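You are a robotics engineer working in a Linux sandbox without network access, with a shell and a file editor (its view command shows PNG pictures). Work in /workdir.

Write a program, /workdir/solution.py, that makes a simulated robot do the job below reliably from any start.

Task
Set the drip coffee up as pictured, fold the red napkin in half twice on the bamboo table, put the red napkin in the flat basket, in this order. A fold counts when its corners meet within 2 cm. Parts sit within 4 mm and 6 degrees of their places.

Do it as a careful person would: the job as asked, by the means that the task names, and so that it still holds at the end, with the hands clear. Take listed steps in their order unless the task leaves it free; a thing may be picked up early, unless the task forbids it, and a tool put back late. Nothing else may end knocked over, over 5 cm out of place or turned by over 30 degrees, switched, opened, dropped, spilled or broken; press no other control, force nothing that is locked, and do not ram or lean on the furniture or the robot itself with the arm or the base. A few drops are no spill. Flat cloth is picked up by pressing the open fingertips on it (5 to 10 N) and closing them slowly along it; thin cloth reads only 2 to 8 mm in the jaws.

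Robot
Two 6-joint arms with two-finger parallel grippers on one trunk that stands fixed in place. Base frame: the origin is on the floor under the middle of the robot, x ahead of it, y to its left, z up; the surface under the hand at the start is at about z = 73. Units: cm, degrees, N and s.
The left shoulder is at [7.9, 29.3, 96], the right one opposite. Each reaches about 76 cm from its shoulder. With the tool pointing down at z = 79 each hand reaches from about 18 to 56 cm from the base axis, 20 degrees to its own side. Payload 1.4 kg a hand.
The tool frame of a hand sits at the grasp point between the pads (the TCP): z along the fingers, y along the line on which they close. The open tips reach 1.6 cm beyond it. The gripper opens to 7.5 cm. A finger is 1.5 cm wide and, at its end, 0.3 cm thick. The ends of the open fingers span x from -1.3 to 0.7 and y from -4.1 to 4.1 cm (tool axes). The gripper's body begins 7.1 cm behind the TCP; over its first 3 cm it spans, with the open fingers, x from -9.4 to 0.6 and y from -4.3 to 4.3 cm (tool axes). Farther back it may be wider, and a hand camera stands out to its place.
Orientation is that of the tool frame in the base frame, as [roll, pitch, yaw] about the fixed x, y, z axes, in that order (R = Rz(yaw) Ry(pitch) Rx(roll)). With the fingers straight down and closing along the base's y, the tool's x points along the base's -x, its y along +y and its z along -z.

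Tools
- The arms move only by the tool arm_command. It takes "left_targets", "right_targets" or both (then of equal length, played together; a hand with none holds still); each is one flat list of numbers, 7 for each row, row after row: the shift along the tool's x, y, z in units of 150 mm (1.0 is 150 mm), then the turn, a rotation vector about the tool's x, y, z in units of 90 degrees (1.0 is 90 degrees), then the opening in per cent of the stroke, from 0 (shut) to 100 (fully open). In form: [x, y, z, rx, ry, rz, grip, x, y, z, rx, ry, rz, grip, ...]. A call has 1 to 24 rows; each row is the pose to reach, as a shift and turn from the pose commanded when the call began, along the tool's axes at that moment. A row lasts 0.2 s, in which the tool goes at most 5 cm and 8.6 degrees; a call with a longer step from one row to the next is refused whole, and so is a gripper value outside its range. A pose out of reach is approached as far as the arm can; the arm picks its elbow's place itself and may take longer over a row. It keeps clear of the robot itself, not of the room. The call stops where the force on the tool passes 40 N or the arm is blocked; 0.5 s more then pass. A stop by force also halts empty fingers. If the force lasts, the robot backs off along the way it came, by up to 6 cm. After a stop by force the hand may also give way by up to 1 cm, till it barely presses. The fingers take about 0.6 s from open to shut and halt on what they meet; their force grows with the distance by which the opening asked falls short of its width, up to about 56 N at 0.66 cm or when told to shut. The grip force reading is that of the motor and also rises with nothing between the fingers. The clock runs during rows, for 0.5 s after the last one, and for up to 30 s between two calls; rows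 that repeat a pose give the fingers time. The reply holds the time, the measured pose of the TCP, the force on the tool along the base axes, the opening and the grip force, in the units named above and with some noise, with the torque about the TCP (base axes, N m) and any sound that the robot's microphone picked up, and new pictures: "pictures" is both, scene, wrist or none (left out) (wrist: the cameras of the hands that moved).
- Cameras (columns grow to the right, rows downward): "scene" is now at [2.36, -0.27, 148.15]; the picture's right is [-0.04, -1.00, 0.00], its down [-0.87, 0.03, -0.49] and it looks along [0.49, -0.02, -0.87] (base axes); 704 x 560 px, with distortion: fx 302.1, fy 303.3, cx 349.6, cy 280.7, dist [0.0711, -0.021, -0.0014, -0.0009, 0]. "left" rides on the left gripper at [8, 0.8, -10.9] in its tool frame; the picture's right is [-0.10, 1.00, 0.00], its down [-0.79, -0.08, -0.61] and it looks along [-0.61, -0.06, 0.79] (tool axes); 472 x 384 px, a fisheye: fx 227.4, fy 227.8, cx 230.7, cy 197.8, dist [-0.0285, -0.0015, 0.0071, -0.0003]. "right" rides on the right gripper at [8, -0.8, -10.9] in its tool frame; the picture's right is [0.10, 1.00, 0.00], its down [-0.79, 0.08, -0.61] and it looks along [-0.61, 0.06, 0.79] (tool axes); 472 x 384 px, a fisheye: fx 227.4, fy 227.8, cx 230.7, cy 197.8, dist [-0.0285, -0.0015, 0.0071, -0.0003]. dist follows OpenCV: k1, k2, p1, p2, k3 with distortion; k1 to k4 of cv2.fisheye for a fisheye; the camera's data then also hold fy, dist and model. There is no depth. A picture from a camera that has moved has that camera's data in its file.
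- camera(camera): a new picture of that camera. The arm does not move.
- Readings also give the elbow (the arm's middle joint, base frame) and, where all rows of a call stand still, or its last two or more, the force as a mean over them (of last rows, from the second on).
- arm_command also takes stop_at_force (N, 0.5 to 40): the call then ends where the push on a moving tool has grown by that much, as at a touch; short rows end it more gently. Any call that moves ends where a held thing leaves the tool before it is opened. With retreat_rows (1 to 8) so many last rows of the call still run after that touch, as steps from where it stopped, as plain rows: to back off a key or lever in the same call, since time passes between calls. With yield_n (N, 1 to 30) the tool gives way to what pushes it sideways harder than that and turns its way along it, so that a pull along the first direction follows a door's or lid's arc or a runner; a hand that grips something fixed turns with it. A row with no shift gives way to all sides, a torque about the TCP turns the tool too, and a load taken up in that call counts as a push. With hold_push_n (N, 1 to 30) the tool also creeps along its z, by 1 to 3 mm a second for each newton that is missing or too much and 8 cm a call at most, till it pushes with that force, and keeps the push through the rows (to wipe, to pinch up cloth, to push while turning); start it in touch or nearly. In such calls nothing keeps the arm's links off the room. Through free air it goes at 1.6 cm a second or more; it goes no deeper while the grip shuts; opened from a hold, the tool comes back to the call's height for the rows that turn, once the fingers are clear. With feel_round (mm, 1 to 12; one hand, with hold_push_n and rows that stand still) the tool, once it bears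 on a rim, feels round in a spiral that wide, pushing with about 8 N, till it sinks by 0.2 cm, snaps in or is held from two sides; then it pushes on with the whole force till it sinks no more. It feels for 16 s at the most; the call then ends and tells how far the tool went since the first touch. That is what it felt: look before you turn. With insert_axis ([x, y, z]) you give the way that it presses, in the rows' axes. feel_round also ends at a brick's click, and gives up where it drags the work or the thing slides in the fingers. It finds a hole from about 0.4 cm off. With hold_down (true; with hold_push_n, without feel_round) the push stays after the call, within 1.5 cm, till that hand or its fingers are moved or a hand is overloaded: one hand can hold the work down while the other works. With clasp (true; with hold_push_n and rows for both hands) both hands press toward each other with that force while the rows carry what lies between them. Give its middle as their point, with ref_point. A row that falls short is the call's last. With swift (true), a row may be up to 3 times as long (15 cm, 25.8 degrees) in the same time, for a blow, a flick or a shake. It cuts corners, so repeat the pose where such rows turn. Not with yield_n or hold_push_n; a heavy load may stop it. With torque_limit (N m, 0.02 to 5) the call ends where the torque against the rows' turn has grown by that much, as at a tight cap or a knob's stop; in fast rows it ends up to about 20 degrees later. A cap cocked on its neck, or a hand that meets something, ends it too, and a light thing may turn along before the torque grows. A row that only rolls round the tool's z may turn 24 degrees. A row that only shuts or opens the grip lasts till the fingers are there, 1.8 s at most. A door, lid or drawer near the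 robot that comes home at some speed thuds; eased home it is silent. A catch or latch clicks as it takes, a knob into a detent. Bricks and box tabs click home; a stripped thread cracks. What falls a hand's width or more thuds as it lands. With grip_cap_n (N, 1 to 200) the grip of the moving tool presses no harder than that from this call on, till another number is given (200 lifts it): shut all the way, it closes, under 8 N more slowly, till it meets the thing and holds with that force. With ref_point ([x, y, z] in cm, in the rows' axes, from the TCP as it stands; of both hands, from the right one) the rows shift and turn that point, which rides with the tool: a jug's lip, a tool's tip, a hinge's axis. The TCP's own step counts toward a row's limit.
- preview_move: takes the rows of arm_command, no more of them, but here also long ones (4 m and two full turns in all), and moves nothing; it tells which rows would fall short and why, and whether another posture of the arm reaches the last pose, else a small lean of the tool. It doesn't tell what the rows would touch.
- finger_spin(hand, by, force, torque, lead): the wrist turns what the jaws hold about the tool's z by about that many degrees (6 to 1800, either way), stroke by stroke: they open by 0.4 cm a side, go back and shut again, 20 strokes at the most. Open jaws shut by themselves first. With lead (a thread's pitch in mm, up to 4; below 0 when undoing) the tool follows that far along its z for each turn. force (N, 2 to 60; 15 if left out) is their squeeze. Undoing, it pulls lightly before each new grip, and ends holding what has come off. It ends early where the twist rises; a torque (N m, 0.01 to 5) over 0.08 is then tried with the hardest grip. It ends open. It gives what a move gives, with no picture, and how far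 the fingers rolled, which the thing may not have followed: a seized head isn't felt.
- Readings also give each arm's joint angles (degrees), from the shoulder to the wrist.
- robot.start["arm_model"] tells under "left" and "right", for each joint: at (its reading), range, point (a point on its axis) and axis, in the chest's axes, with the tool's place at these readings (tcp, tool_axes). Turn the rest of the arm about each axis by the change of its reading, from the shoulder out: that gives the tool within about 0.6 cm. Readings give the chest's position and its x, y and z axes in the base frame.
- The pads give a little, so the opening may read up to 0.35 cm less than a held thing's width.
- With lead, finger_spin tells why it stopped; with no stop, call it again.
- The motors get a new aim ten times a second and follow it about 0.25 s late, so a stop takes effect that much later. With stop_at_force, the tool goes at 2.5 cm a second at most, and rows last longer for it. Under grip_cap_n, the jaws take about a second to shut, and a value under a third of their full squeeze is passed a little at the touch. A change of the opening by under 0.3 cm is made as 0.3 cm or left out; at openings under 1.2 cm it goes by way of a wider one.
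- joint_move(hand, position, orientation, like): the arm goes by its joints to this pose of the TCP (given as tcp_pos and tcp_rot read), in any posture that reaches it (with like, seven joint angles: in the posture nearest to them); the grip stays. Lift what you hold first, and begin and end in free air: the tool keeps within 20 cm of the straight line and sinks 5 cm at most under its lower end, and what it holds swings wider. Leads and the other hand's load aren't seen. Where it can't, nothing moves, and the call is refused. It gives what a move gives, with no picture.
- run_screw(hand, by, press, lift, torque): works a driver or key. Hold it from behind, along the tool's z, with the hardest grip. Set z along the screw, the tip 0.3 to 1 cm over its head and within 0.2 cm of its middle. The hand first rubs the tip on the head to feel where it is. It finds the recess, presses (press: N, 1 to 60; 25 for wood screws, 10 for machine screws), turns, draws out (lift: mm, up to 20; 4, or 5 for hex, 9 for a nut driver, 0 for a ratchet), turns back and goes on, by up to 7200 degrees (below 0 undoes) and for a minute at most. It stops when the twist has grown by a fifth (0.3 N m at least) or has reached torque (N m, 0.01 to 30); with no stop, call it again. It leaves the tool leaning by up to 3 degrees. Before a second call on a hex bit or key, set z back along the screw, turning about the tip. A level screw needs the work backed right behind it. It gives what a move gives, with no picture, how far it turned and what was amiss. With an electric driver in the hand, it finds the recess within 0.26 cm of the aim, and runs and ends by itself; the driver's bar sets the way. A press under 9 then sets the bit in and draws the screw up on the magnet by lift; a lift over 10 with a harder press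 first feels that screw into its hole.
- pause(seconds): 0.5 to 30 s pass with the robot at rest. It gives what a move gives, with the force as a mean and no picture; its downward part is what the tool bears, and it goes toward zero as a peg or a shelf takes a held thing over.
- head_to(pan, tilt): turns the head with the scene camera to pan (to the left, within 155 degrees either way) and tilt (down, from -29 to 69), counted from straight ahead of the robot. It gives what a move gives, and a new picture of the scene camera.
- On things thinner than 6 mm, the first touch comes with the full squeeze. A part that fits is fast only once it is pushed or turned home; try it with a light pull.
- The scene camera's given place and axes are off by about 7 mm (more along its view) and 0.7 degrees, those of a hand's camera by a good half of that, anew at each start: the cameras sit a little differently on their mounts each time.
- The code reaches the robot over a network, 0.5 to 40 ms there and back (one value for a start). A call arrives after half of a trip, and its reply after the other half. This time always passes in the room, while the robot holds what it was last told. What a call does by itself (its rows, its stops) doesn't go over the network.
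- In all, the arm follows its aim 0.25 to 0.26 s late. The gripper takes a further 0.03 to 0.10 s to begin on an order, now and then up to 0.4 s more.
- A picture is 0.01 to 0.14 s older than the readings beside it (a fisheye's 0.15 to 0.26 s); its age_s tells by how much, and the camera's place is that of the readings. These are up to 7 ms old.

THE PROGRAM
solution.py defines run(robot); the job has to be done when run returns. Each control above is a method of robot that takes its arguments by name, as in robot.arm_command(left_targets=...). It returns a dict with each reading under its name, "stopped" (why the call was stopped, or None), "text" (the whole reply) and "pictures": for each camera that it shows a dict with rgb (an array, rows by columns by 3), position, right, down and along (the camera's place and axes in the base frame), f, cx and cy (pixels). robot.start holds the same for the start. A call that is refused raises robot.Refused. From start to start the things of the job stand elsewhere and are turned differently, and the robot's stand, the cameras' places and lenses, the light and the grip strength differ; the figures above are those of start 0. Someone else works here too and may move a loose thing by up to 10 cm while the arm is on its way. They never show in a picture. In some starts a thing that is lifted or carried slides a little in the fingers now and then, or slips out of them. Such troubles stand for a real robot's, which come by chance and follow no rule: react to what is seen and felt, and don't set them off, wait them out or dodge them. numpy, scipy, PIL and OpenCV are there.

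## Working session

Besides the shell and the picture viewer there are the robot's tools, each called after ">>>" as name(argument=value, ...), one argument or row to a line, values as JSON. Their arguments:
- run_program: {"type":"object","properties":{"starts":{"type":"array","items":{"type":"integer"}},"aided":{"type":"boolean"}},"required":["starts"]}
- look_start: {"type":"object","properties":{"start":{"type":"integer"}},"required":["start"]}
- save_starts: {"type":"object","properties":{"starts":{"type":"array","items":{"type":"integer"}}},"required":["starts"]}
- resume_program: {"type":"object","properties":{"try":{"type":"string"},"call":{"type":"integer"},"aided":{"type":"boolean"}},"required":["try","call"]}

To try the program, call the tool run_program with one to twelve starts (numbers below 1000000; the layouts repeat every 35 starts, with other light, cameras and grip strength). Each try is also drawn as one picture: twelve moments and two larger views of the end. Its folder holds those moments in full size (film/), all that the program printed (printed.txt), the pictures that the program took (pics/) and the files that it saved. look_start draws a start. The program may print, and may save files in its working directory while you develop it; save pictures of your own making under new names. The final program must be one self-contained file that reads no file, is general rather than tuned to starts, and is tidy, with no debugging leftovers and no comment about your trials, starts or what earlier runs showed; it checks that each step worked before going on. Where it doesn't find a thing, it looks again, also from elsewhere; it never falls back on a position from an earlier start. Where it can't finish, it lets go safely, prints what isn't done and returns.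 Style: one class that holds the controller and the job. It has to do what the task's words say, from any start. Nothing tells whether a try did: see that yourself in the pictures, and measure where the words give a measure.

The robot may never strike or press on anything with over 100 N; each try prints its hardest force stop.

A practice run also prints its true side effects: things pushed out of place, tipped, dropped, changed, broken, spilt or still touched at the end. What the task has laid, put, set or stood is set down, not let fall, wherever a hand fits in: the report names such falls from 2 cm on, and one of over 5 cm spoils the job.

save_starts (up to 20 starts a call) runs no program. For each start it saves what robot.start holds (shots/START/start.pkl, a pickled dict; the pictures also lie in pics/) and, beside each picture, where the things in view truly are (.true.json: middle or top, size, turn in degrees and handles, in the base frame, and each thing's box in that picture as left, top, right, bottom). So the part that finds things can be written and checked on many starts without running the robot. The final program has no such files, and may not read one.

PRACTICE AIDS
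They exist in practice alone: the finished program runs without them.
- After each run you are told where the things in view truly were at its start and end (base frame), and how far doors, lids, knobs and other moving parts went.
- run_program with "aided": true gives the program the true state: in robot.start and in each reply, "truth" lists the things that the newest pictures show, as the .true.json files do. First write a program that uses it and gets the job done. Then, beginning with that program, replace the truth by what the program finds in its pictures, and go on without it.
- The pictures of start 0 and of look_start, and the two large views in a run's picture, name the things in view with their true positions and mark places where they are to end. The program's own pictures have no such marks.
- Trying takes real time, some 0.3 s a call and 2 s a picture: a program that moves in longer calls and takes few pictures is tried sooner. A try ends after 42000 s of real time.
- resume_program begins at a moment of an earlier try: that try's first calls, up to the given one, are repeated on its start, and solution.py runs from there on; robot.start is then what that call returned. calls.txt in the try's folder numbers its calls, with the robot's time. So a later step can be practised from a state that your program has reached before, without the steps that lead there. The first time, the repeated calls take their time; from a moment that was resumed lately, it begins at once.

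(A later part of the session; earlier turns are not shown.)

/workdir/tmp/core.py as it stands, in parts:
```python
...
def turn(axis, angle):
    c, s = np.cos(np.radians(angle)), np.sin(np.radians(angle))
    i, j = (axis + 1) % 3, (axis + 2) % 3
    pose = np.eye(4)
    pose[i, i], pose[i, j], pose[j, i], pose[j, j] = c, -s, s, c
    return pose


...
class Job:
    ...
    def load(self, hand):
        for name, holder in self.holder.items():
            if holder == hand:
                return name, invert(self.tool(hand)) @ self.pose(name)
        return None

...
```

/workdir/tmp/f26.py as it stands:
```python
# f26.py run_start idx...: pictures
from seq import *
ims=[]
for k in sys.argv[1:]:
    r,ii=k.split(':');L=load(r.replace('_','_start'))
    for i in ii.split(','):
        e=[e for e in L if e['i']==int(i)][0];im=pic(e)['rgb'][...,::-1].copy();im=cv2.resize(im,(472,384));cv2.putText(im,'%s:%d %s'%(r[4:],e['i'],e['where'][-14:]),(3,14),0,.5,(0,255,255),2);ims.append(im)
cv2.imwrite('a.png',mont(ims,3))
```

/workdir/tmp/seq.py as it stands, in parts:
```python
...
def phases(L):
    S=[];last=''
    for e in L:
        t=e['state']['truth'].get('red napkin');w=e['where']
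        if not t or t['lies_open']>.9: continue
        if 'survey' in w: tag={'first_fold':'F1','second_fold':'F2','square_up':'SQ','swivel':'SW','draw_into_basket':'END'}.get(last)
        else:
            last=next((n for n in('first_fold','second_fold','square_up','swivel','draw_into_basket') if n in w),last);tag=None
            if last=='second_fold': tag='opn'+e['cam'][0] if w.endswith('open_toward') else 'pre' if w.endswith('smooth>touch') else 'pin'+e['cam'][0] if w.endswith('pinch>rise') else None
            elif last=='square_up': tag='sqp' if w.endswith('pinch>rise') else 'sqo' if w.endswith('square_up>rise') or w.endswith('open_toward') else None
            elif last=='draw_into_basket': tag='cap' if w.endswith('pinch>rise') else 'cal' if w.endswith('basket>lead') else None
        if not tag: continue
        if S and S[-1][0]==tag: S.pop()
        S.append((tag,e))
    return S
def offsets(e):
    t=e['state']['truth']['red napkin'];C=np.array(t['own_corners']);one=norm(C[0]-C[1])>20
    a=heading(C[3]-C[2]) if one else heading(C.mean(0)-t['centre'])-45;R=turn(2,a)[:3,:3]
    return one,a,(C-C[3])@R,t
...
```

View /workdir/tmp/a.png

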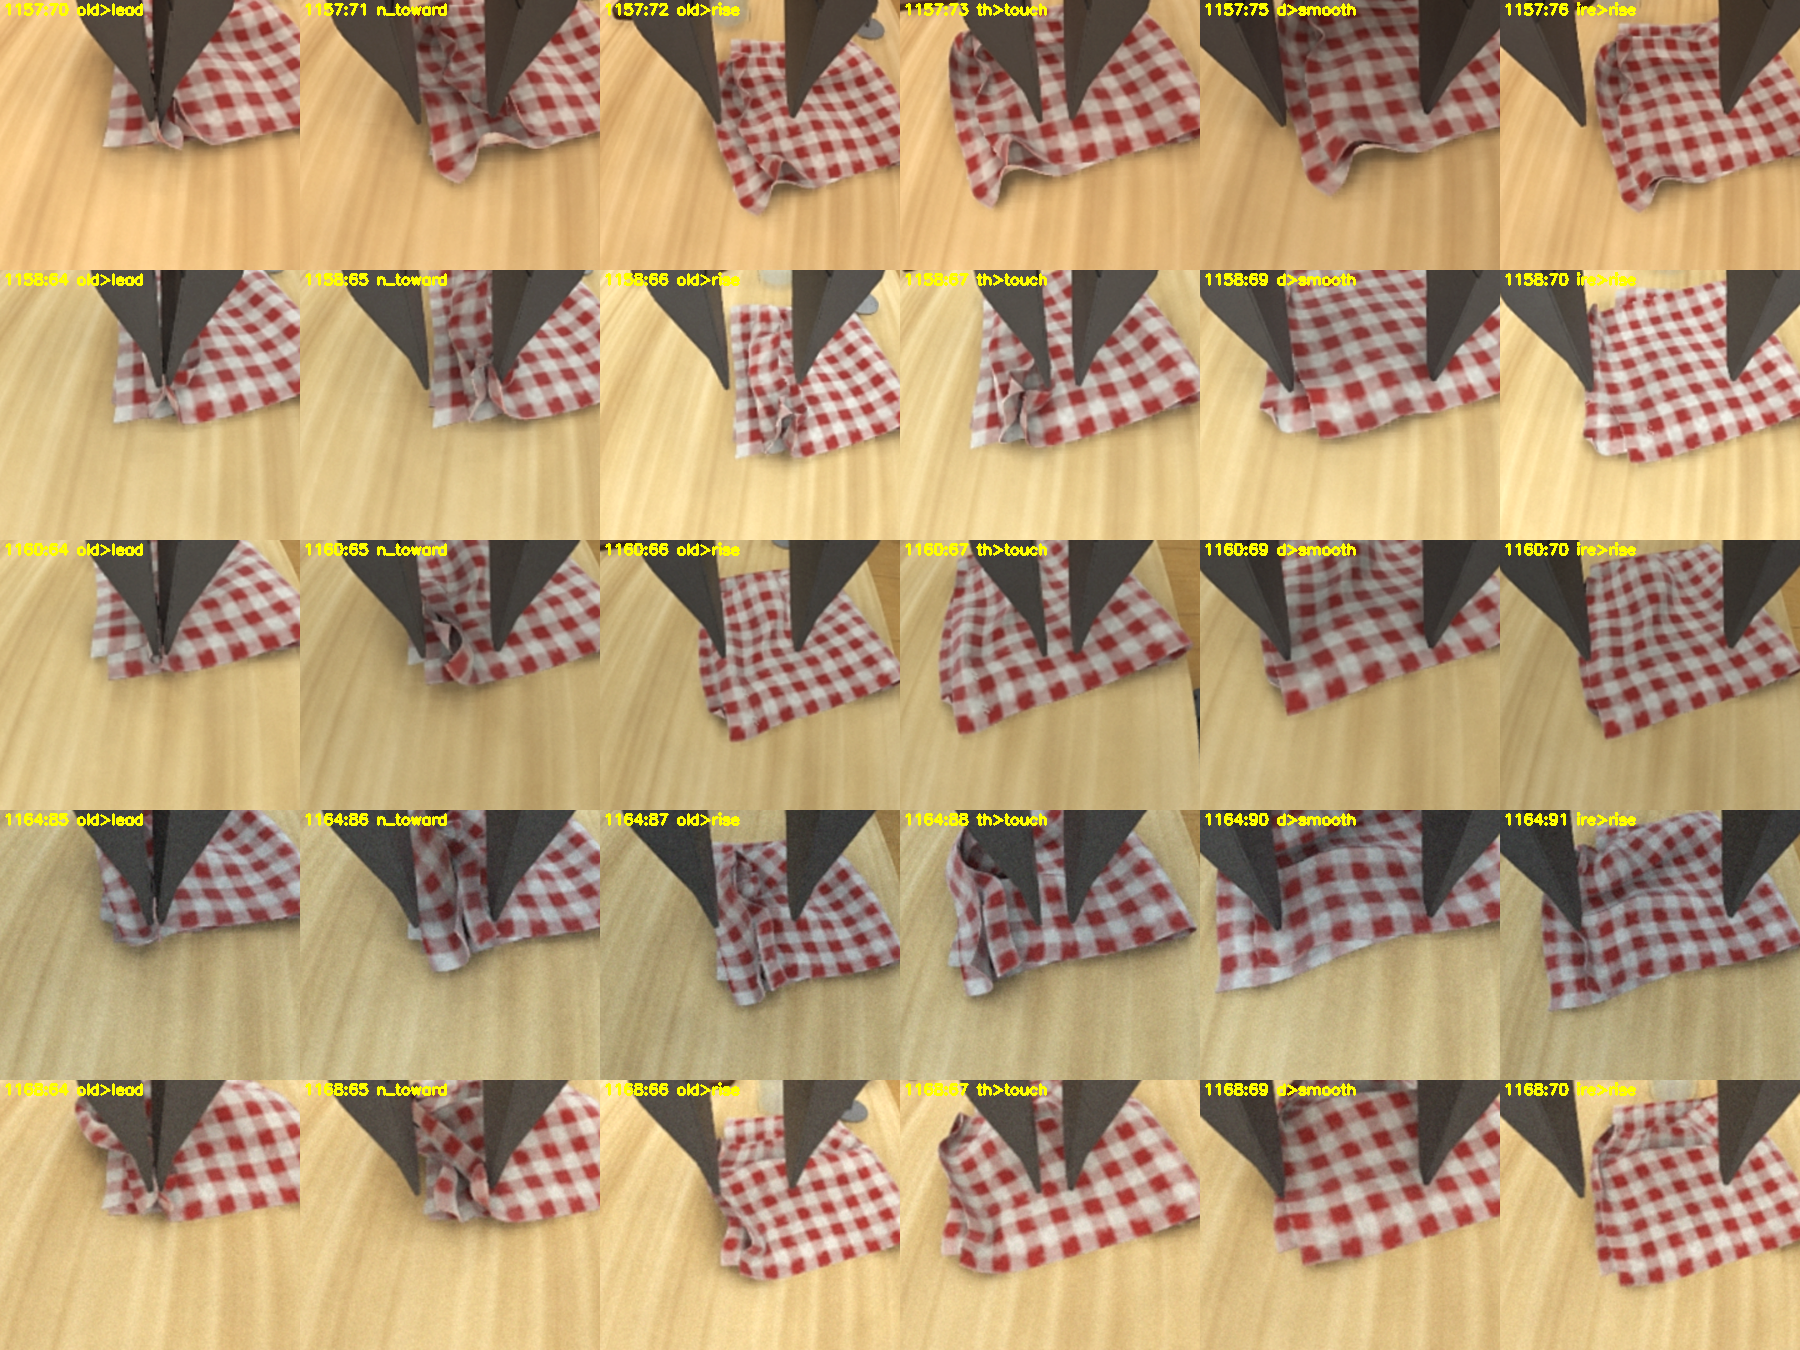

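```bash
cd /workdir/tmp; cat > f63.py <<'EOF'
# time course of c0-c3 from fold 1's landing on
from seq import *
for k in sys.argv[1:]:
    L=load(k.replace('_','_start'));P=phases(L);F1=[e for t,e in P if t=='F1'][0];a=offsets(F1)[1];R=turn(2,a)[:3,:3];last=np.full(6,99);print(k)
    C0=np.array(offsets(F1)[3]['own_corners'])
    for e in L:
        if e['i']<F1['i']-13 or 'line_up' in e['where']: continue
        C=np.array(e['state']['truth']['red napkin']['own_corners']);v=np.r_[(C[0]-C[3])@R,(C[3]-C0[3])@R]
        if abs(v-last)[:3].max()>.35: print('  ',e['i'],e['cam'][0],e['where'][-30:],v[:3].round(1),'c3',v[3:5].round(1));last=v
        if 'swivel' in e['where']: break
EOF
python3 f63.py 051_1158 051_1159 051_1172 051_1168 051_1160 051_1181
```

```text
051_1158
   23 r first_fold>lead [ 0.2 -8.6  4.1] c3 [ 1.8 -0.8]
   24 l first_fold>lead [ 0.3 -5.   2.4] c3 [ 1.8 -0.8]
   26 l first_fold>open_toward [ 0.7 -1.3  0.5] c3 [ 1.8 -0.8]
   41 l nd_fold>take_open_corner>pinch [-0.3  0.9  0. ] c3 [-0.9  0.3]
   59 l second_fold>lead [-0.1  1.4  0.2] c3 [-14.5  -1.5]
   78 r draw_into_basket>pinch>travel [-1.4  0.2  0.1] c3 [-27.6  -7.3]
   84 r draw_into_basket>lead [-1.2 -0.2  0.4] c3 [-29.  -33.5]
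   85 r draw_into_basket>lead [-1.2  0.6  0. ] c3 [-26.5 -48. ]
051_1159
   23 r first_fold>lead [-0.2 -7.3  2.9] c3 [ 1.2 -0.5]
   24 l first_fold>lead [-0.2 -4.   1.8] c3 [ 1.2 -0.5]
   26 l first_fold>open_toward [-0.1 -2.1  1.4] c3 [ 1.2 -0.5]
   28 l first_fold>retire>rise [ 0.  -1.5  0.1] c3 [ 1.2 -0.5]
   46 r ond_fold>pinch>pressed>pressed [-0.  -1.1  0. ] c3 [-0.4  0.2]
   55 l second_fold>lead [ 0.5 -1.2  0. ] c3 [-16.6   0.6]
   59 l second_fold>lead [0.7 0.2 0. ] c3 [-16.5   0.6]
   78 r draw_into_basket>pinch>travel [-0.3  0.9  0. ] c3 [-27.6 -15.8]
051_1172
   23 r first_fold>lead [ 0.1 -9.2  4.2] c3 [ 1.2 -0.6]
   24 l first_fold>lead [ 0.  -5.9  2.7] c3 [ 1.2 -0.6]
   26 l first_fold>open_toward [ 0.5 -2.   0.6] c3 [ 1.2 -0.6]
   41 l nd_fold>take_open_corner>pinch [ 0.9 -1.6  0.7] c3 [-0.7  0.4]
   42 l ld>take_open_corner>pinch>rise [ 0.7 -0.6  0.6] c3 [-0.6  0.4]
   49 l second_fold>lead [0.4 0.  0.3] c3 [-16.1   0.4]
   59 l second_fold>lead [0.2 0.9 0.3] c3 [-16.2   0.3]
   84 r draw_into_basket>pinch>travel [-1.   0.4  0.1] c3 [-29.2  -4. ]
   90 r draw_into_basket>lead [0.8 0.6 0.3] c3 [-31.1 -30.4]
   91 r draw_into_basket>lead [-0.8  0.3  0.9] c3 [-34.4 -46.8]
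051_1168
   23 r first_fold>lead [ 0.4 -7.5  3.2] c3 [ 1.9 -1. ]
   24 l first_fold>lead [ 0.2 -4.5  2. ] c3 [ 1.9 -1. ]
   26 l first_fold>open_toward [ 0.5 -1.9  0. ] c3 [ 1.9 -1. ]
   49 l second_fold>lead [ 0.4 -1.3  0.2] c3 [-15.3   0. ]
   59 l second_fold>lead [ 0.3 -0.4  0.2] c3 [-15.4   0.1]
   93 r draw_into_basket>pinch>pinch [ 0.9 -0.9  0. ] c3 [-23.  -14.1]
   95 r draw_into_basket>lead [ 1.9 -0.9 -0.2] c3 [-26.6 -17. ]
   96 r draw_into_basket>lead [-0.3  0.5  0. ] c3 [-25.4 -30.7]
051_1160
   23 r first_fold>lead [-0.7 -9.2  3.9] c3 [ 1.7 -0.9]
   24 l first_fold>lead [-0.5 -5.9  2.7] c3 [ 1.7 -0.9]
   26 l first_fold>open_toward [ 0.1 -2.1  0.9] c3 [ 1.7 -0.9]
   34 l first_fold>flatten>smooth [ 0.5 -2.3  1. ] c3 [ 0.3 -0.2]
   41 l nd_fold>take_open_corner>pinch [ 0.6 -2.6  0.4] c3 [-0.9  0.4]
   49 l second_fold>lead [ 1.2 -2.5  0.4] c3 [-18.2   3.9]
   64 l second_fold>lead [ 1.  -1.5  0.1] c3 [-18.    3.9]
   66 l second_fold>rise [ 0.9 -1.1  0. ] c3 [-18.    3.9]
   78 r draw_into_basket>pinch>travel [1.3 0.6 0. ] c3 [-30.1  -3.3]
   90 r draw_into_basket>lead [ 0.5  0.1 -0.3] c3 [-30.8 -35.4]
   91 r draw_into_basket>lead [0.7 1.1 0. ] c3 [-28.6 -49.2]
051_1181
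   35 r first_fold>lead [ 0.5 -7.   3.6] c3 [ 0.5 -0.2]
   36 l first_fold>lead [ 0.2 -4.   1.7] c3 [ 0.5 -0.2]
   38 l first_fold>open_toward [ 0.7 -2.1  0.1] c3 [ 0.5 -0.2]
   69 l second_fold>lead [ 1.1 -1.8  0.1] c3 [-13.8  -1.4]
   76 l second_fold>lead [ 0.9 -1.2  0. ] c3 [-13.5  -1.6]
   90 r draw_into_basket>pinch>travel [1.1 0.8 0. ] c3 [-31.4 -11.4]
```

```bash
cd /workdir/tmp; for k in 1157 1159 1160 1162 1181; do echo $k; grep "draw_into_basket.*pinch\|@ pressed r\|@ level r" ../runs/051_start$k/out.txt | tail -n +6 | grep "pinch r\|rise\|pressed r obs" | tail -9 | cut -c1-190; done; for k in 1085 1092 1101 1090; do echo $k; grep "draw_into_basket>pinch r\|basket>pinch>rise\|@ pressed r" ../runs/049_start$k/out.txt | tail -3 | cut -c1-190; done; python3 f26.py 051_1157:86,87,88,89 051_1162:89,90,91,92 051_1181:92,93,94,95
```

```text
1157
#145 t330 w3279 draw_into_basket>pinch>pinch r 6 [43.23 -7.42 77.6 ] lag [0.02 0.   0.27] F [-0.8, -0.5, 0.1] gap 3.5 0.1 
@ pressed r obs 93 miss [-0.2   0.02] z 1.25 roll -5.4 [-0. 10.  0.]
#156 t348 w3398 draw_into_basket>pinch>pinch r 13 [44.45 -5.22 74.68] lag [0. 0. 0.] F [-1.2, -1.5, 6.1] gap 0.0 43.9 
#157 t350 w3417 draw_into_basket>pinch>pinch>rise r 7 [43.79 -5.67 75.57] lag [-0.65 -0.47 -2.13] F [-0.3, 0.2, -1.0] gap 0.0 43.4 
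#160 t355 w3437 draw_into_basket>pinch>pinch>pinch r 6 [42.77 -7.57 80.52] lag [-0.08  0.01  0.15] F [-0.3, -0.2, 0.1] gap 3.5 0.1 
#161 t357 w3442 draw_into_basket>pinch>pinch>pinch r 6 [43.26 -7.31 77.4 ] lag [-0.12  0.08  0.1 ] F [-0.3, -0.9, 0.7] gap 3.5 0.0 
@ pressed r obs 99 miss [0.06 0.05] z 0.80 roll -4.3 [-0. 10.  0.]
#172 t375 w3591 draw_into_basket>pinch>pinch>pinch r 13 [44.09 -5.77 74.44] lag [0. 0. 0.] F [-1.3, -1.2, 7.3] gap 0.0 44.0 
#173 t377 w3615 draw_into_basket>pinch>pinch>pinch>rise r 6 [43.91 -5.98 75.71] lag [-0.16 -0.21 -1.73] F [0.4, 0.2, 0.6] gap 0.0 43.2 
1159
#119 t278 w2840 draw_into_basket>pinch r 6 [44.17 -7.61 77.78] lag [0.04 0.18 0.39] F [-0.2, 0.2, 0.2] gap 3.46 0.1 
@ pressed r obs 81 miss [0.15 0.02] z 2.70 roll -4.3 [-0. 10.  0.]
#129 t295 w2949 draw_into_basket>pinch r 12 [44.94 -7.03 77.46] lag [0. 0. 0.] F [-1.0, -3.4, 10.4] gap 0.0 45.3 
#130 t297 w2961 draw_into_basket>pinch>rise r 6 [44.72 -6.88 77.81] lag [-0.31  0.26 -2.66] F [0.0, -1.3, 0.1] gap 0.0 45.8 
#133 t302 w2978 draw_into_basket>pinch>pinch r 6 [43.28 -7.23 80.56] lag [ 0.13 -0.13  0.25] F [0.0, -0.5, -0.5] gap 3.49 0.1 
#134 t304 w2985 draw_into_basket>pinch>pinch r 6 [43.72 -7.05 77.59] lag [0.05 0.1  0.28] F [-1.6, 0.2, 0.5] gap 3.49 0.1 
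@ pressed r obs 87 miss [-0.1 -0. ] z 1.05 roll -4.3 [-0. 10.  0.]
#146 t324 w3197 draw_into_basket>pinch>pinch r 13 [44.11 -6.44 75.83] lag [0. 0. 0.] F [-1.4, -2.7, 8.0] gap 1.34 48.4 
#147 t326 w3217 draw_into_basket>pinch>pinch>rise r 7 [43.67 -6.02 76.2 ] lag [-0.58  0.61 -2.64] F [0.7, 0.3, -0.6] gap 1.34 48.5 
1160
#114 t272 w2493 draw_into_basket>pinch r 6 [45.95 -7.14 78.73] lag [ 0.07 -0.1   1.42] F [-0.9, -0.9, 3.7] gap 3.46 0.1 
@ pressed r obs 81 miss [-0.14 -0.07] z 3.75 roll -4.9 [-0. 10.  0.]
#126 t290 w2588 draw_into_basket>pinch r 12 [46.27 -5.93 78.52] lag [0. 0. 0.] F [-1.4, -2.9, 8.1] gap 0.0 41.9 
#127 t292 w2600 draw_into_basket>pinch>rise r 6 [45.81 -5.33 79.07] lag [-0.56  0.8  -2.42] F [0.4, -0.1, -0.2] gap 0.0 42.2 
#130 t297 w2616 draw_into_basket>pinch>pinch r 6 [45.39 -7.24 80.71] lag [0.1  0.14 0.36] F [-0.2, -0.2, -0.4] gap 3.49 0.0 
#131 t299 w2622 draw_into_basket>pinch>pinch r 6 [45.85 -6.82 77.59] lag [ 0.01 -0.15  0.29] F [-0.7, 1.0, -0.6] gap 3.49 0.2 
@ pressed r obs 87 miss [0.16 0.05] z 0.17 roll 0.7 [-0. 10.  0.]
#138 t311 w2827 draw_into_basket>pinch>pinch r 13 [45.89 -4.89 74.9 ] lag [0. 0. 0.] F [-0.1, -3.7, 9.7] gap 1.12 54.4 
#139 t313 w2874 draw_into_basket>pinch>pinch>rise r 7 [45.01 -4.8  75.16] lag [-1.01  0.27 -2.73] F [-0.2, 0.7, -0.8] gap 1.15 53.7 
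1162
#152 t342 w2901 draw_into_basket>pinch>pinch r 6 [ 33.38 -12.08  80.12] lag [-0.62  0.12  2.78] F [-6.2, -1.4, 21.1] gap 3.5 0.0 
@ pressed r obs 96 miss [0.16 0.46] z 5.25 roll -4.1 [-0. 10.  0.]
#164 t362 w2982 draw_into_basket>pinch>pinch r 13 [ 35.06 -10.73  75.26] lag [0. 0. 0.] F [-0.1, 0.3, 0.1] gap 0.0 46.0 
#165 t364 w2997 draw_into_basket>pinch>pinch>rise r 7 [ 34.98 -10.76  77.87] lag [-0.12  0.03 -0.41] F [-0.4, 0.6, -0.4] gap 0.0 45.8 
#168 t369 w3012 draw_into_basket>pinch>pinch>pinch r 6 [ 33.2  -12.15  80.51] lag [0.03 0.14 0.16] F [-0.5, 0.1, 0.3] gap 3.5 0.2 
#169 t371 w3019 draw_into_basket>pinch>pinch>pinch r 6 [ 33.66 -11.96  78.41] lag [-0.4   0.36  1.11] F [-4.3, -0.3, 8.3] gap 3.47 0.0 
@ pressed r obs 102 miss [ 0.08 -0.41] z 0.20 roll -1.2 [-0. 10.  0.]
#179 t387 w3123 draw_into_basket>pinch>pinch>pinch r 13 [ 35.28 -11.58  74.58] lag [0. 0. 0.] F [-1.4, -2.7, 8.4] gap 0.0 14.8 
#180 t388 w3139 draw_into_basket>pinch>pinch>pinch>rise r 6 [ 34.8  -11.78  76.22] lag [-0.52 -0.16 -1.4 ] F [0.4, -0.2, -0.2] gap 0.0 14.8 
1181
#139 t324 w2877 draw_into_basket>pinch r 6 [ 36.39 -12.31  80.59] lag [-0.16 -0.57  3.35] F [-5.9, -3.6, 21.5] gap 3.48 0.3 
@ pressed r obs 93 miss [-0.56  0.37] z 4.68 roll -1.8 [-0. 10.  0.]
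#147 t337 w2960 draw_into_basket>pinch r 13 [37.17 -9.49 78.39] lag [0. 0. 0.] F [-3.0, -2.2, 7.7] gap 0.0 38.5 
#148 t339 w2967 draw_into_basket>pinch>rise r 6 [37.11 -9.44 79.92] lag [-0.08  0.14 -1.43] F [-0.4, -0.6, -0.5] gap 0.0 38.9 
#151 t344 w2982 draw_into_basket>pinch>pinch r 6 [ 36.62 -11.32  80.62] lag [0.01 0.08 0.23] F [0.8, -0.5, 0.0] gap 3.5 0.1 
#152 t346 w2988 draw_into_basket>pinch>pinch r 6 [ 36.9  -11.18  77.59] lag [-0.05  0.13  0.28] F [-0.4, -0.3, 0.1] gap 3.5 0.0 
@ pressed r obs 99 miss [-0.14  0.26] z 0.25 roll 3.8 [-0. 10.  0.]
#157 t354 w3068 draw_into_basket>pinch>pinch r 13 [37.31 -9.   73.88] lag [0. 0. 0.] F [-2.9, -1.9, 7.3] gap 0.22 50.4 
#158 t356 w3098 draw_into_basket>pinch>pinch>rise r 7 [36.39 -9.44 75.26] lag [-0.9  -0.35 -1.52] F [0.0, 0.0, 0.3] gap 0.22 50.1 
1085
@ pressed r obs 190 miss [-0.07 -0.08] z 0.07 roll 3.9 [-0. 10.  0.]
#258 t595 w4899 draw_into_basket>pinch r 12 [39.55 -9.94 74.7 ] lag [0. 0. 0.] F [-1.4, -1.5, 8.3] gap 0.24 34.8 
#259 t596 w4935 draw_into_basket>pinch>rise r 6 [ 38.9  -10.27  76.08] lag [-0.73 -0.19 -1.67] F [-0.6, -0.9, 0.3] gap 0.2 34.4 
1092
#292 t693 w5512 draw_into_basket>pinch r 6 [ 33.51 -11.6   77.45] lag [ 0.07 -0.04  0.16] F [0.7, 0.5, 0.5] gap 3.42 0.1 
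@ pressed r obs 212 miss [-0.07  0.  ] z 0.06 roll 3.1 [-0. 10.  0.]
#298 t703 w5634 draw_into_basket>pinch r 12 [34.27 -9.65 74.79] lag [0.76 1.64 0.28] F [-1.4, -2.1, 5.6] gap 0.59 30.8 
1101
@ pressed r obs 198 miss [-0.04 -0.03] z 0.03 roll 4.0 [-0. 10.  0.]
#264 t602 w4761 draw_into_basket>pinch r 12 [47.39 -5.39 74.53] lag [0. 0. 0.] F [-0.9, -1.3, 6.8] gap 0.31 32.3 
#265 t604 w4796 draw_into_basket>pinch>rise r 7 [46.62 -5.6  75.3 ] lag [-0.86 -0.08 -2.19] F [0.5, -0.1, -0.6] gap 0.28 30.4 
1090
@ pressed r obs 184 miss [0.   0.09] z -0.09 roll 1.8 [-0. 10.  0.]
#270 t614 w5054 draw_into_basket>pinch r 16 [47.51 -2.08 74.63] lag [0. 0. 0.] F [-2.2, -3.3, 8.5] gap 0.26 35.3 
#271 t616 w5088 draw_into_basket>pinch>rise r 6 [46.72 -2.4  75.24] lag [-0.91 -0.17 -2.4 ] F [0.7, -1.1, 0.7] gap 0.26 36.1 
```

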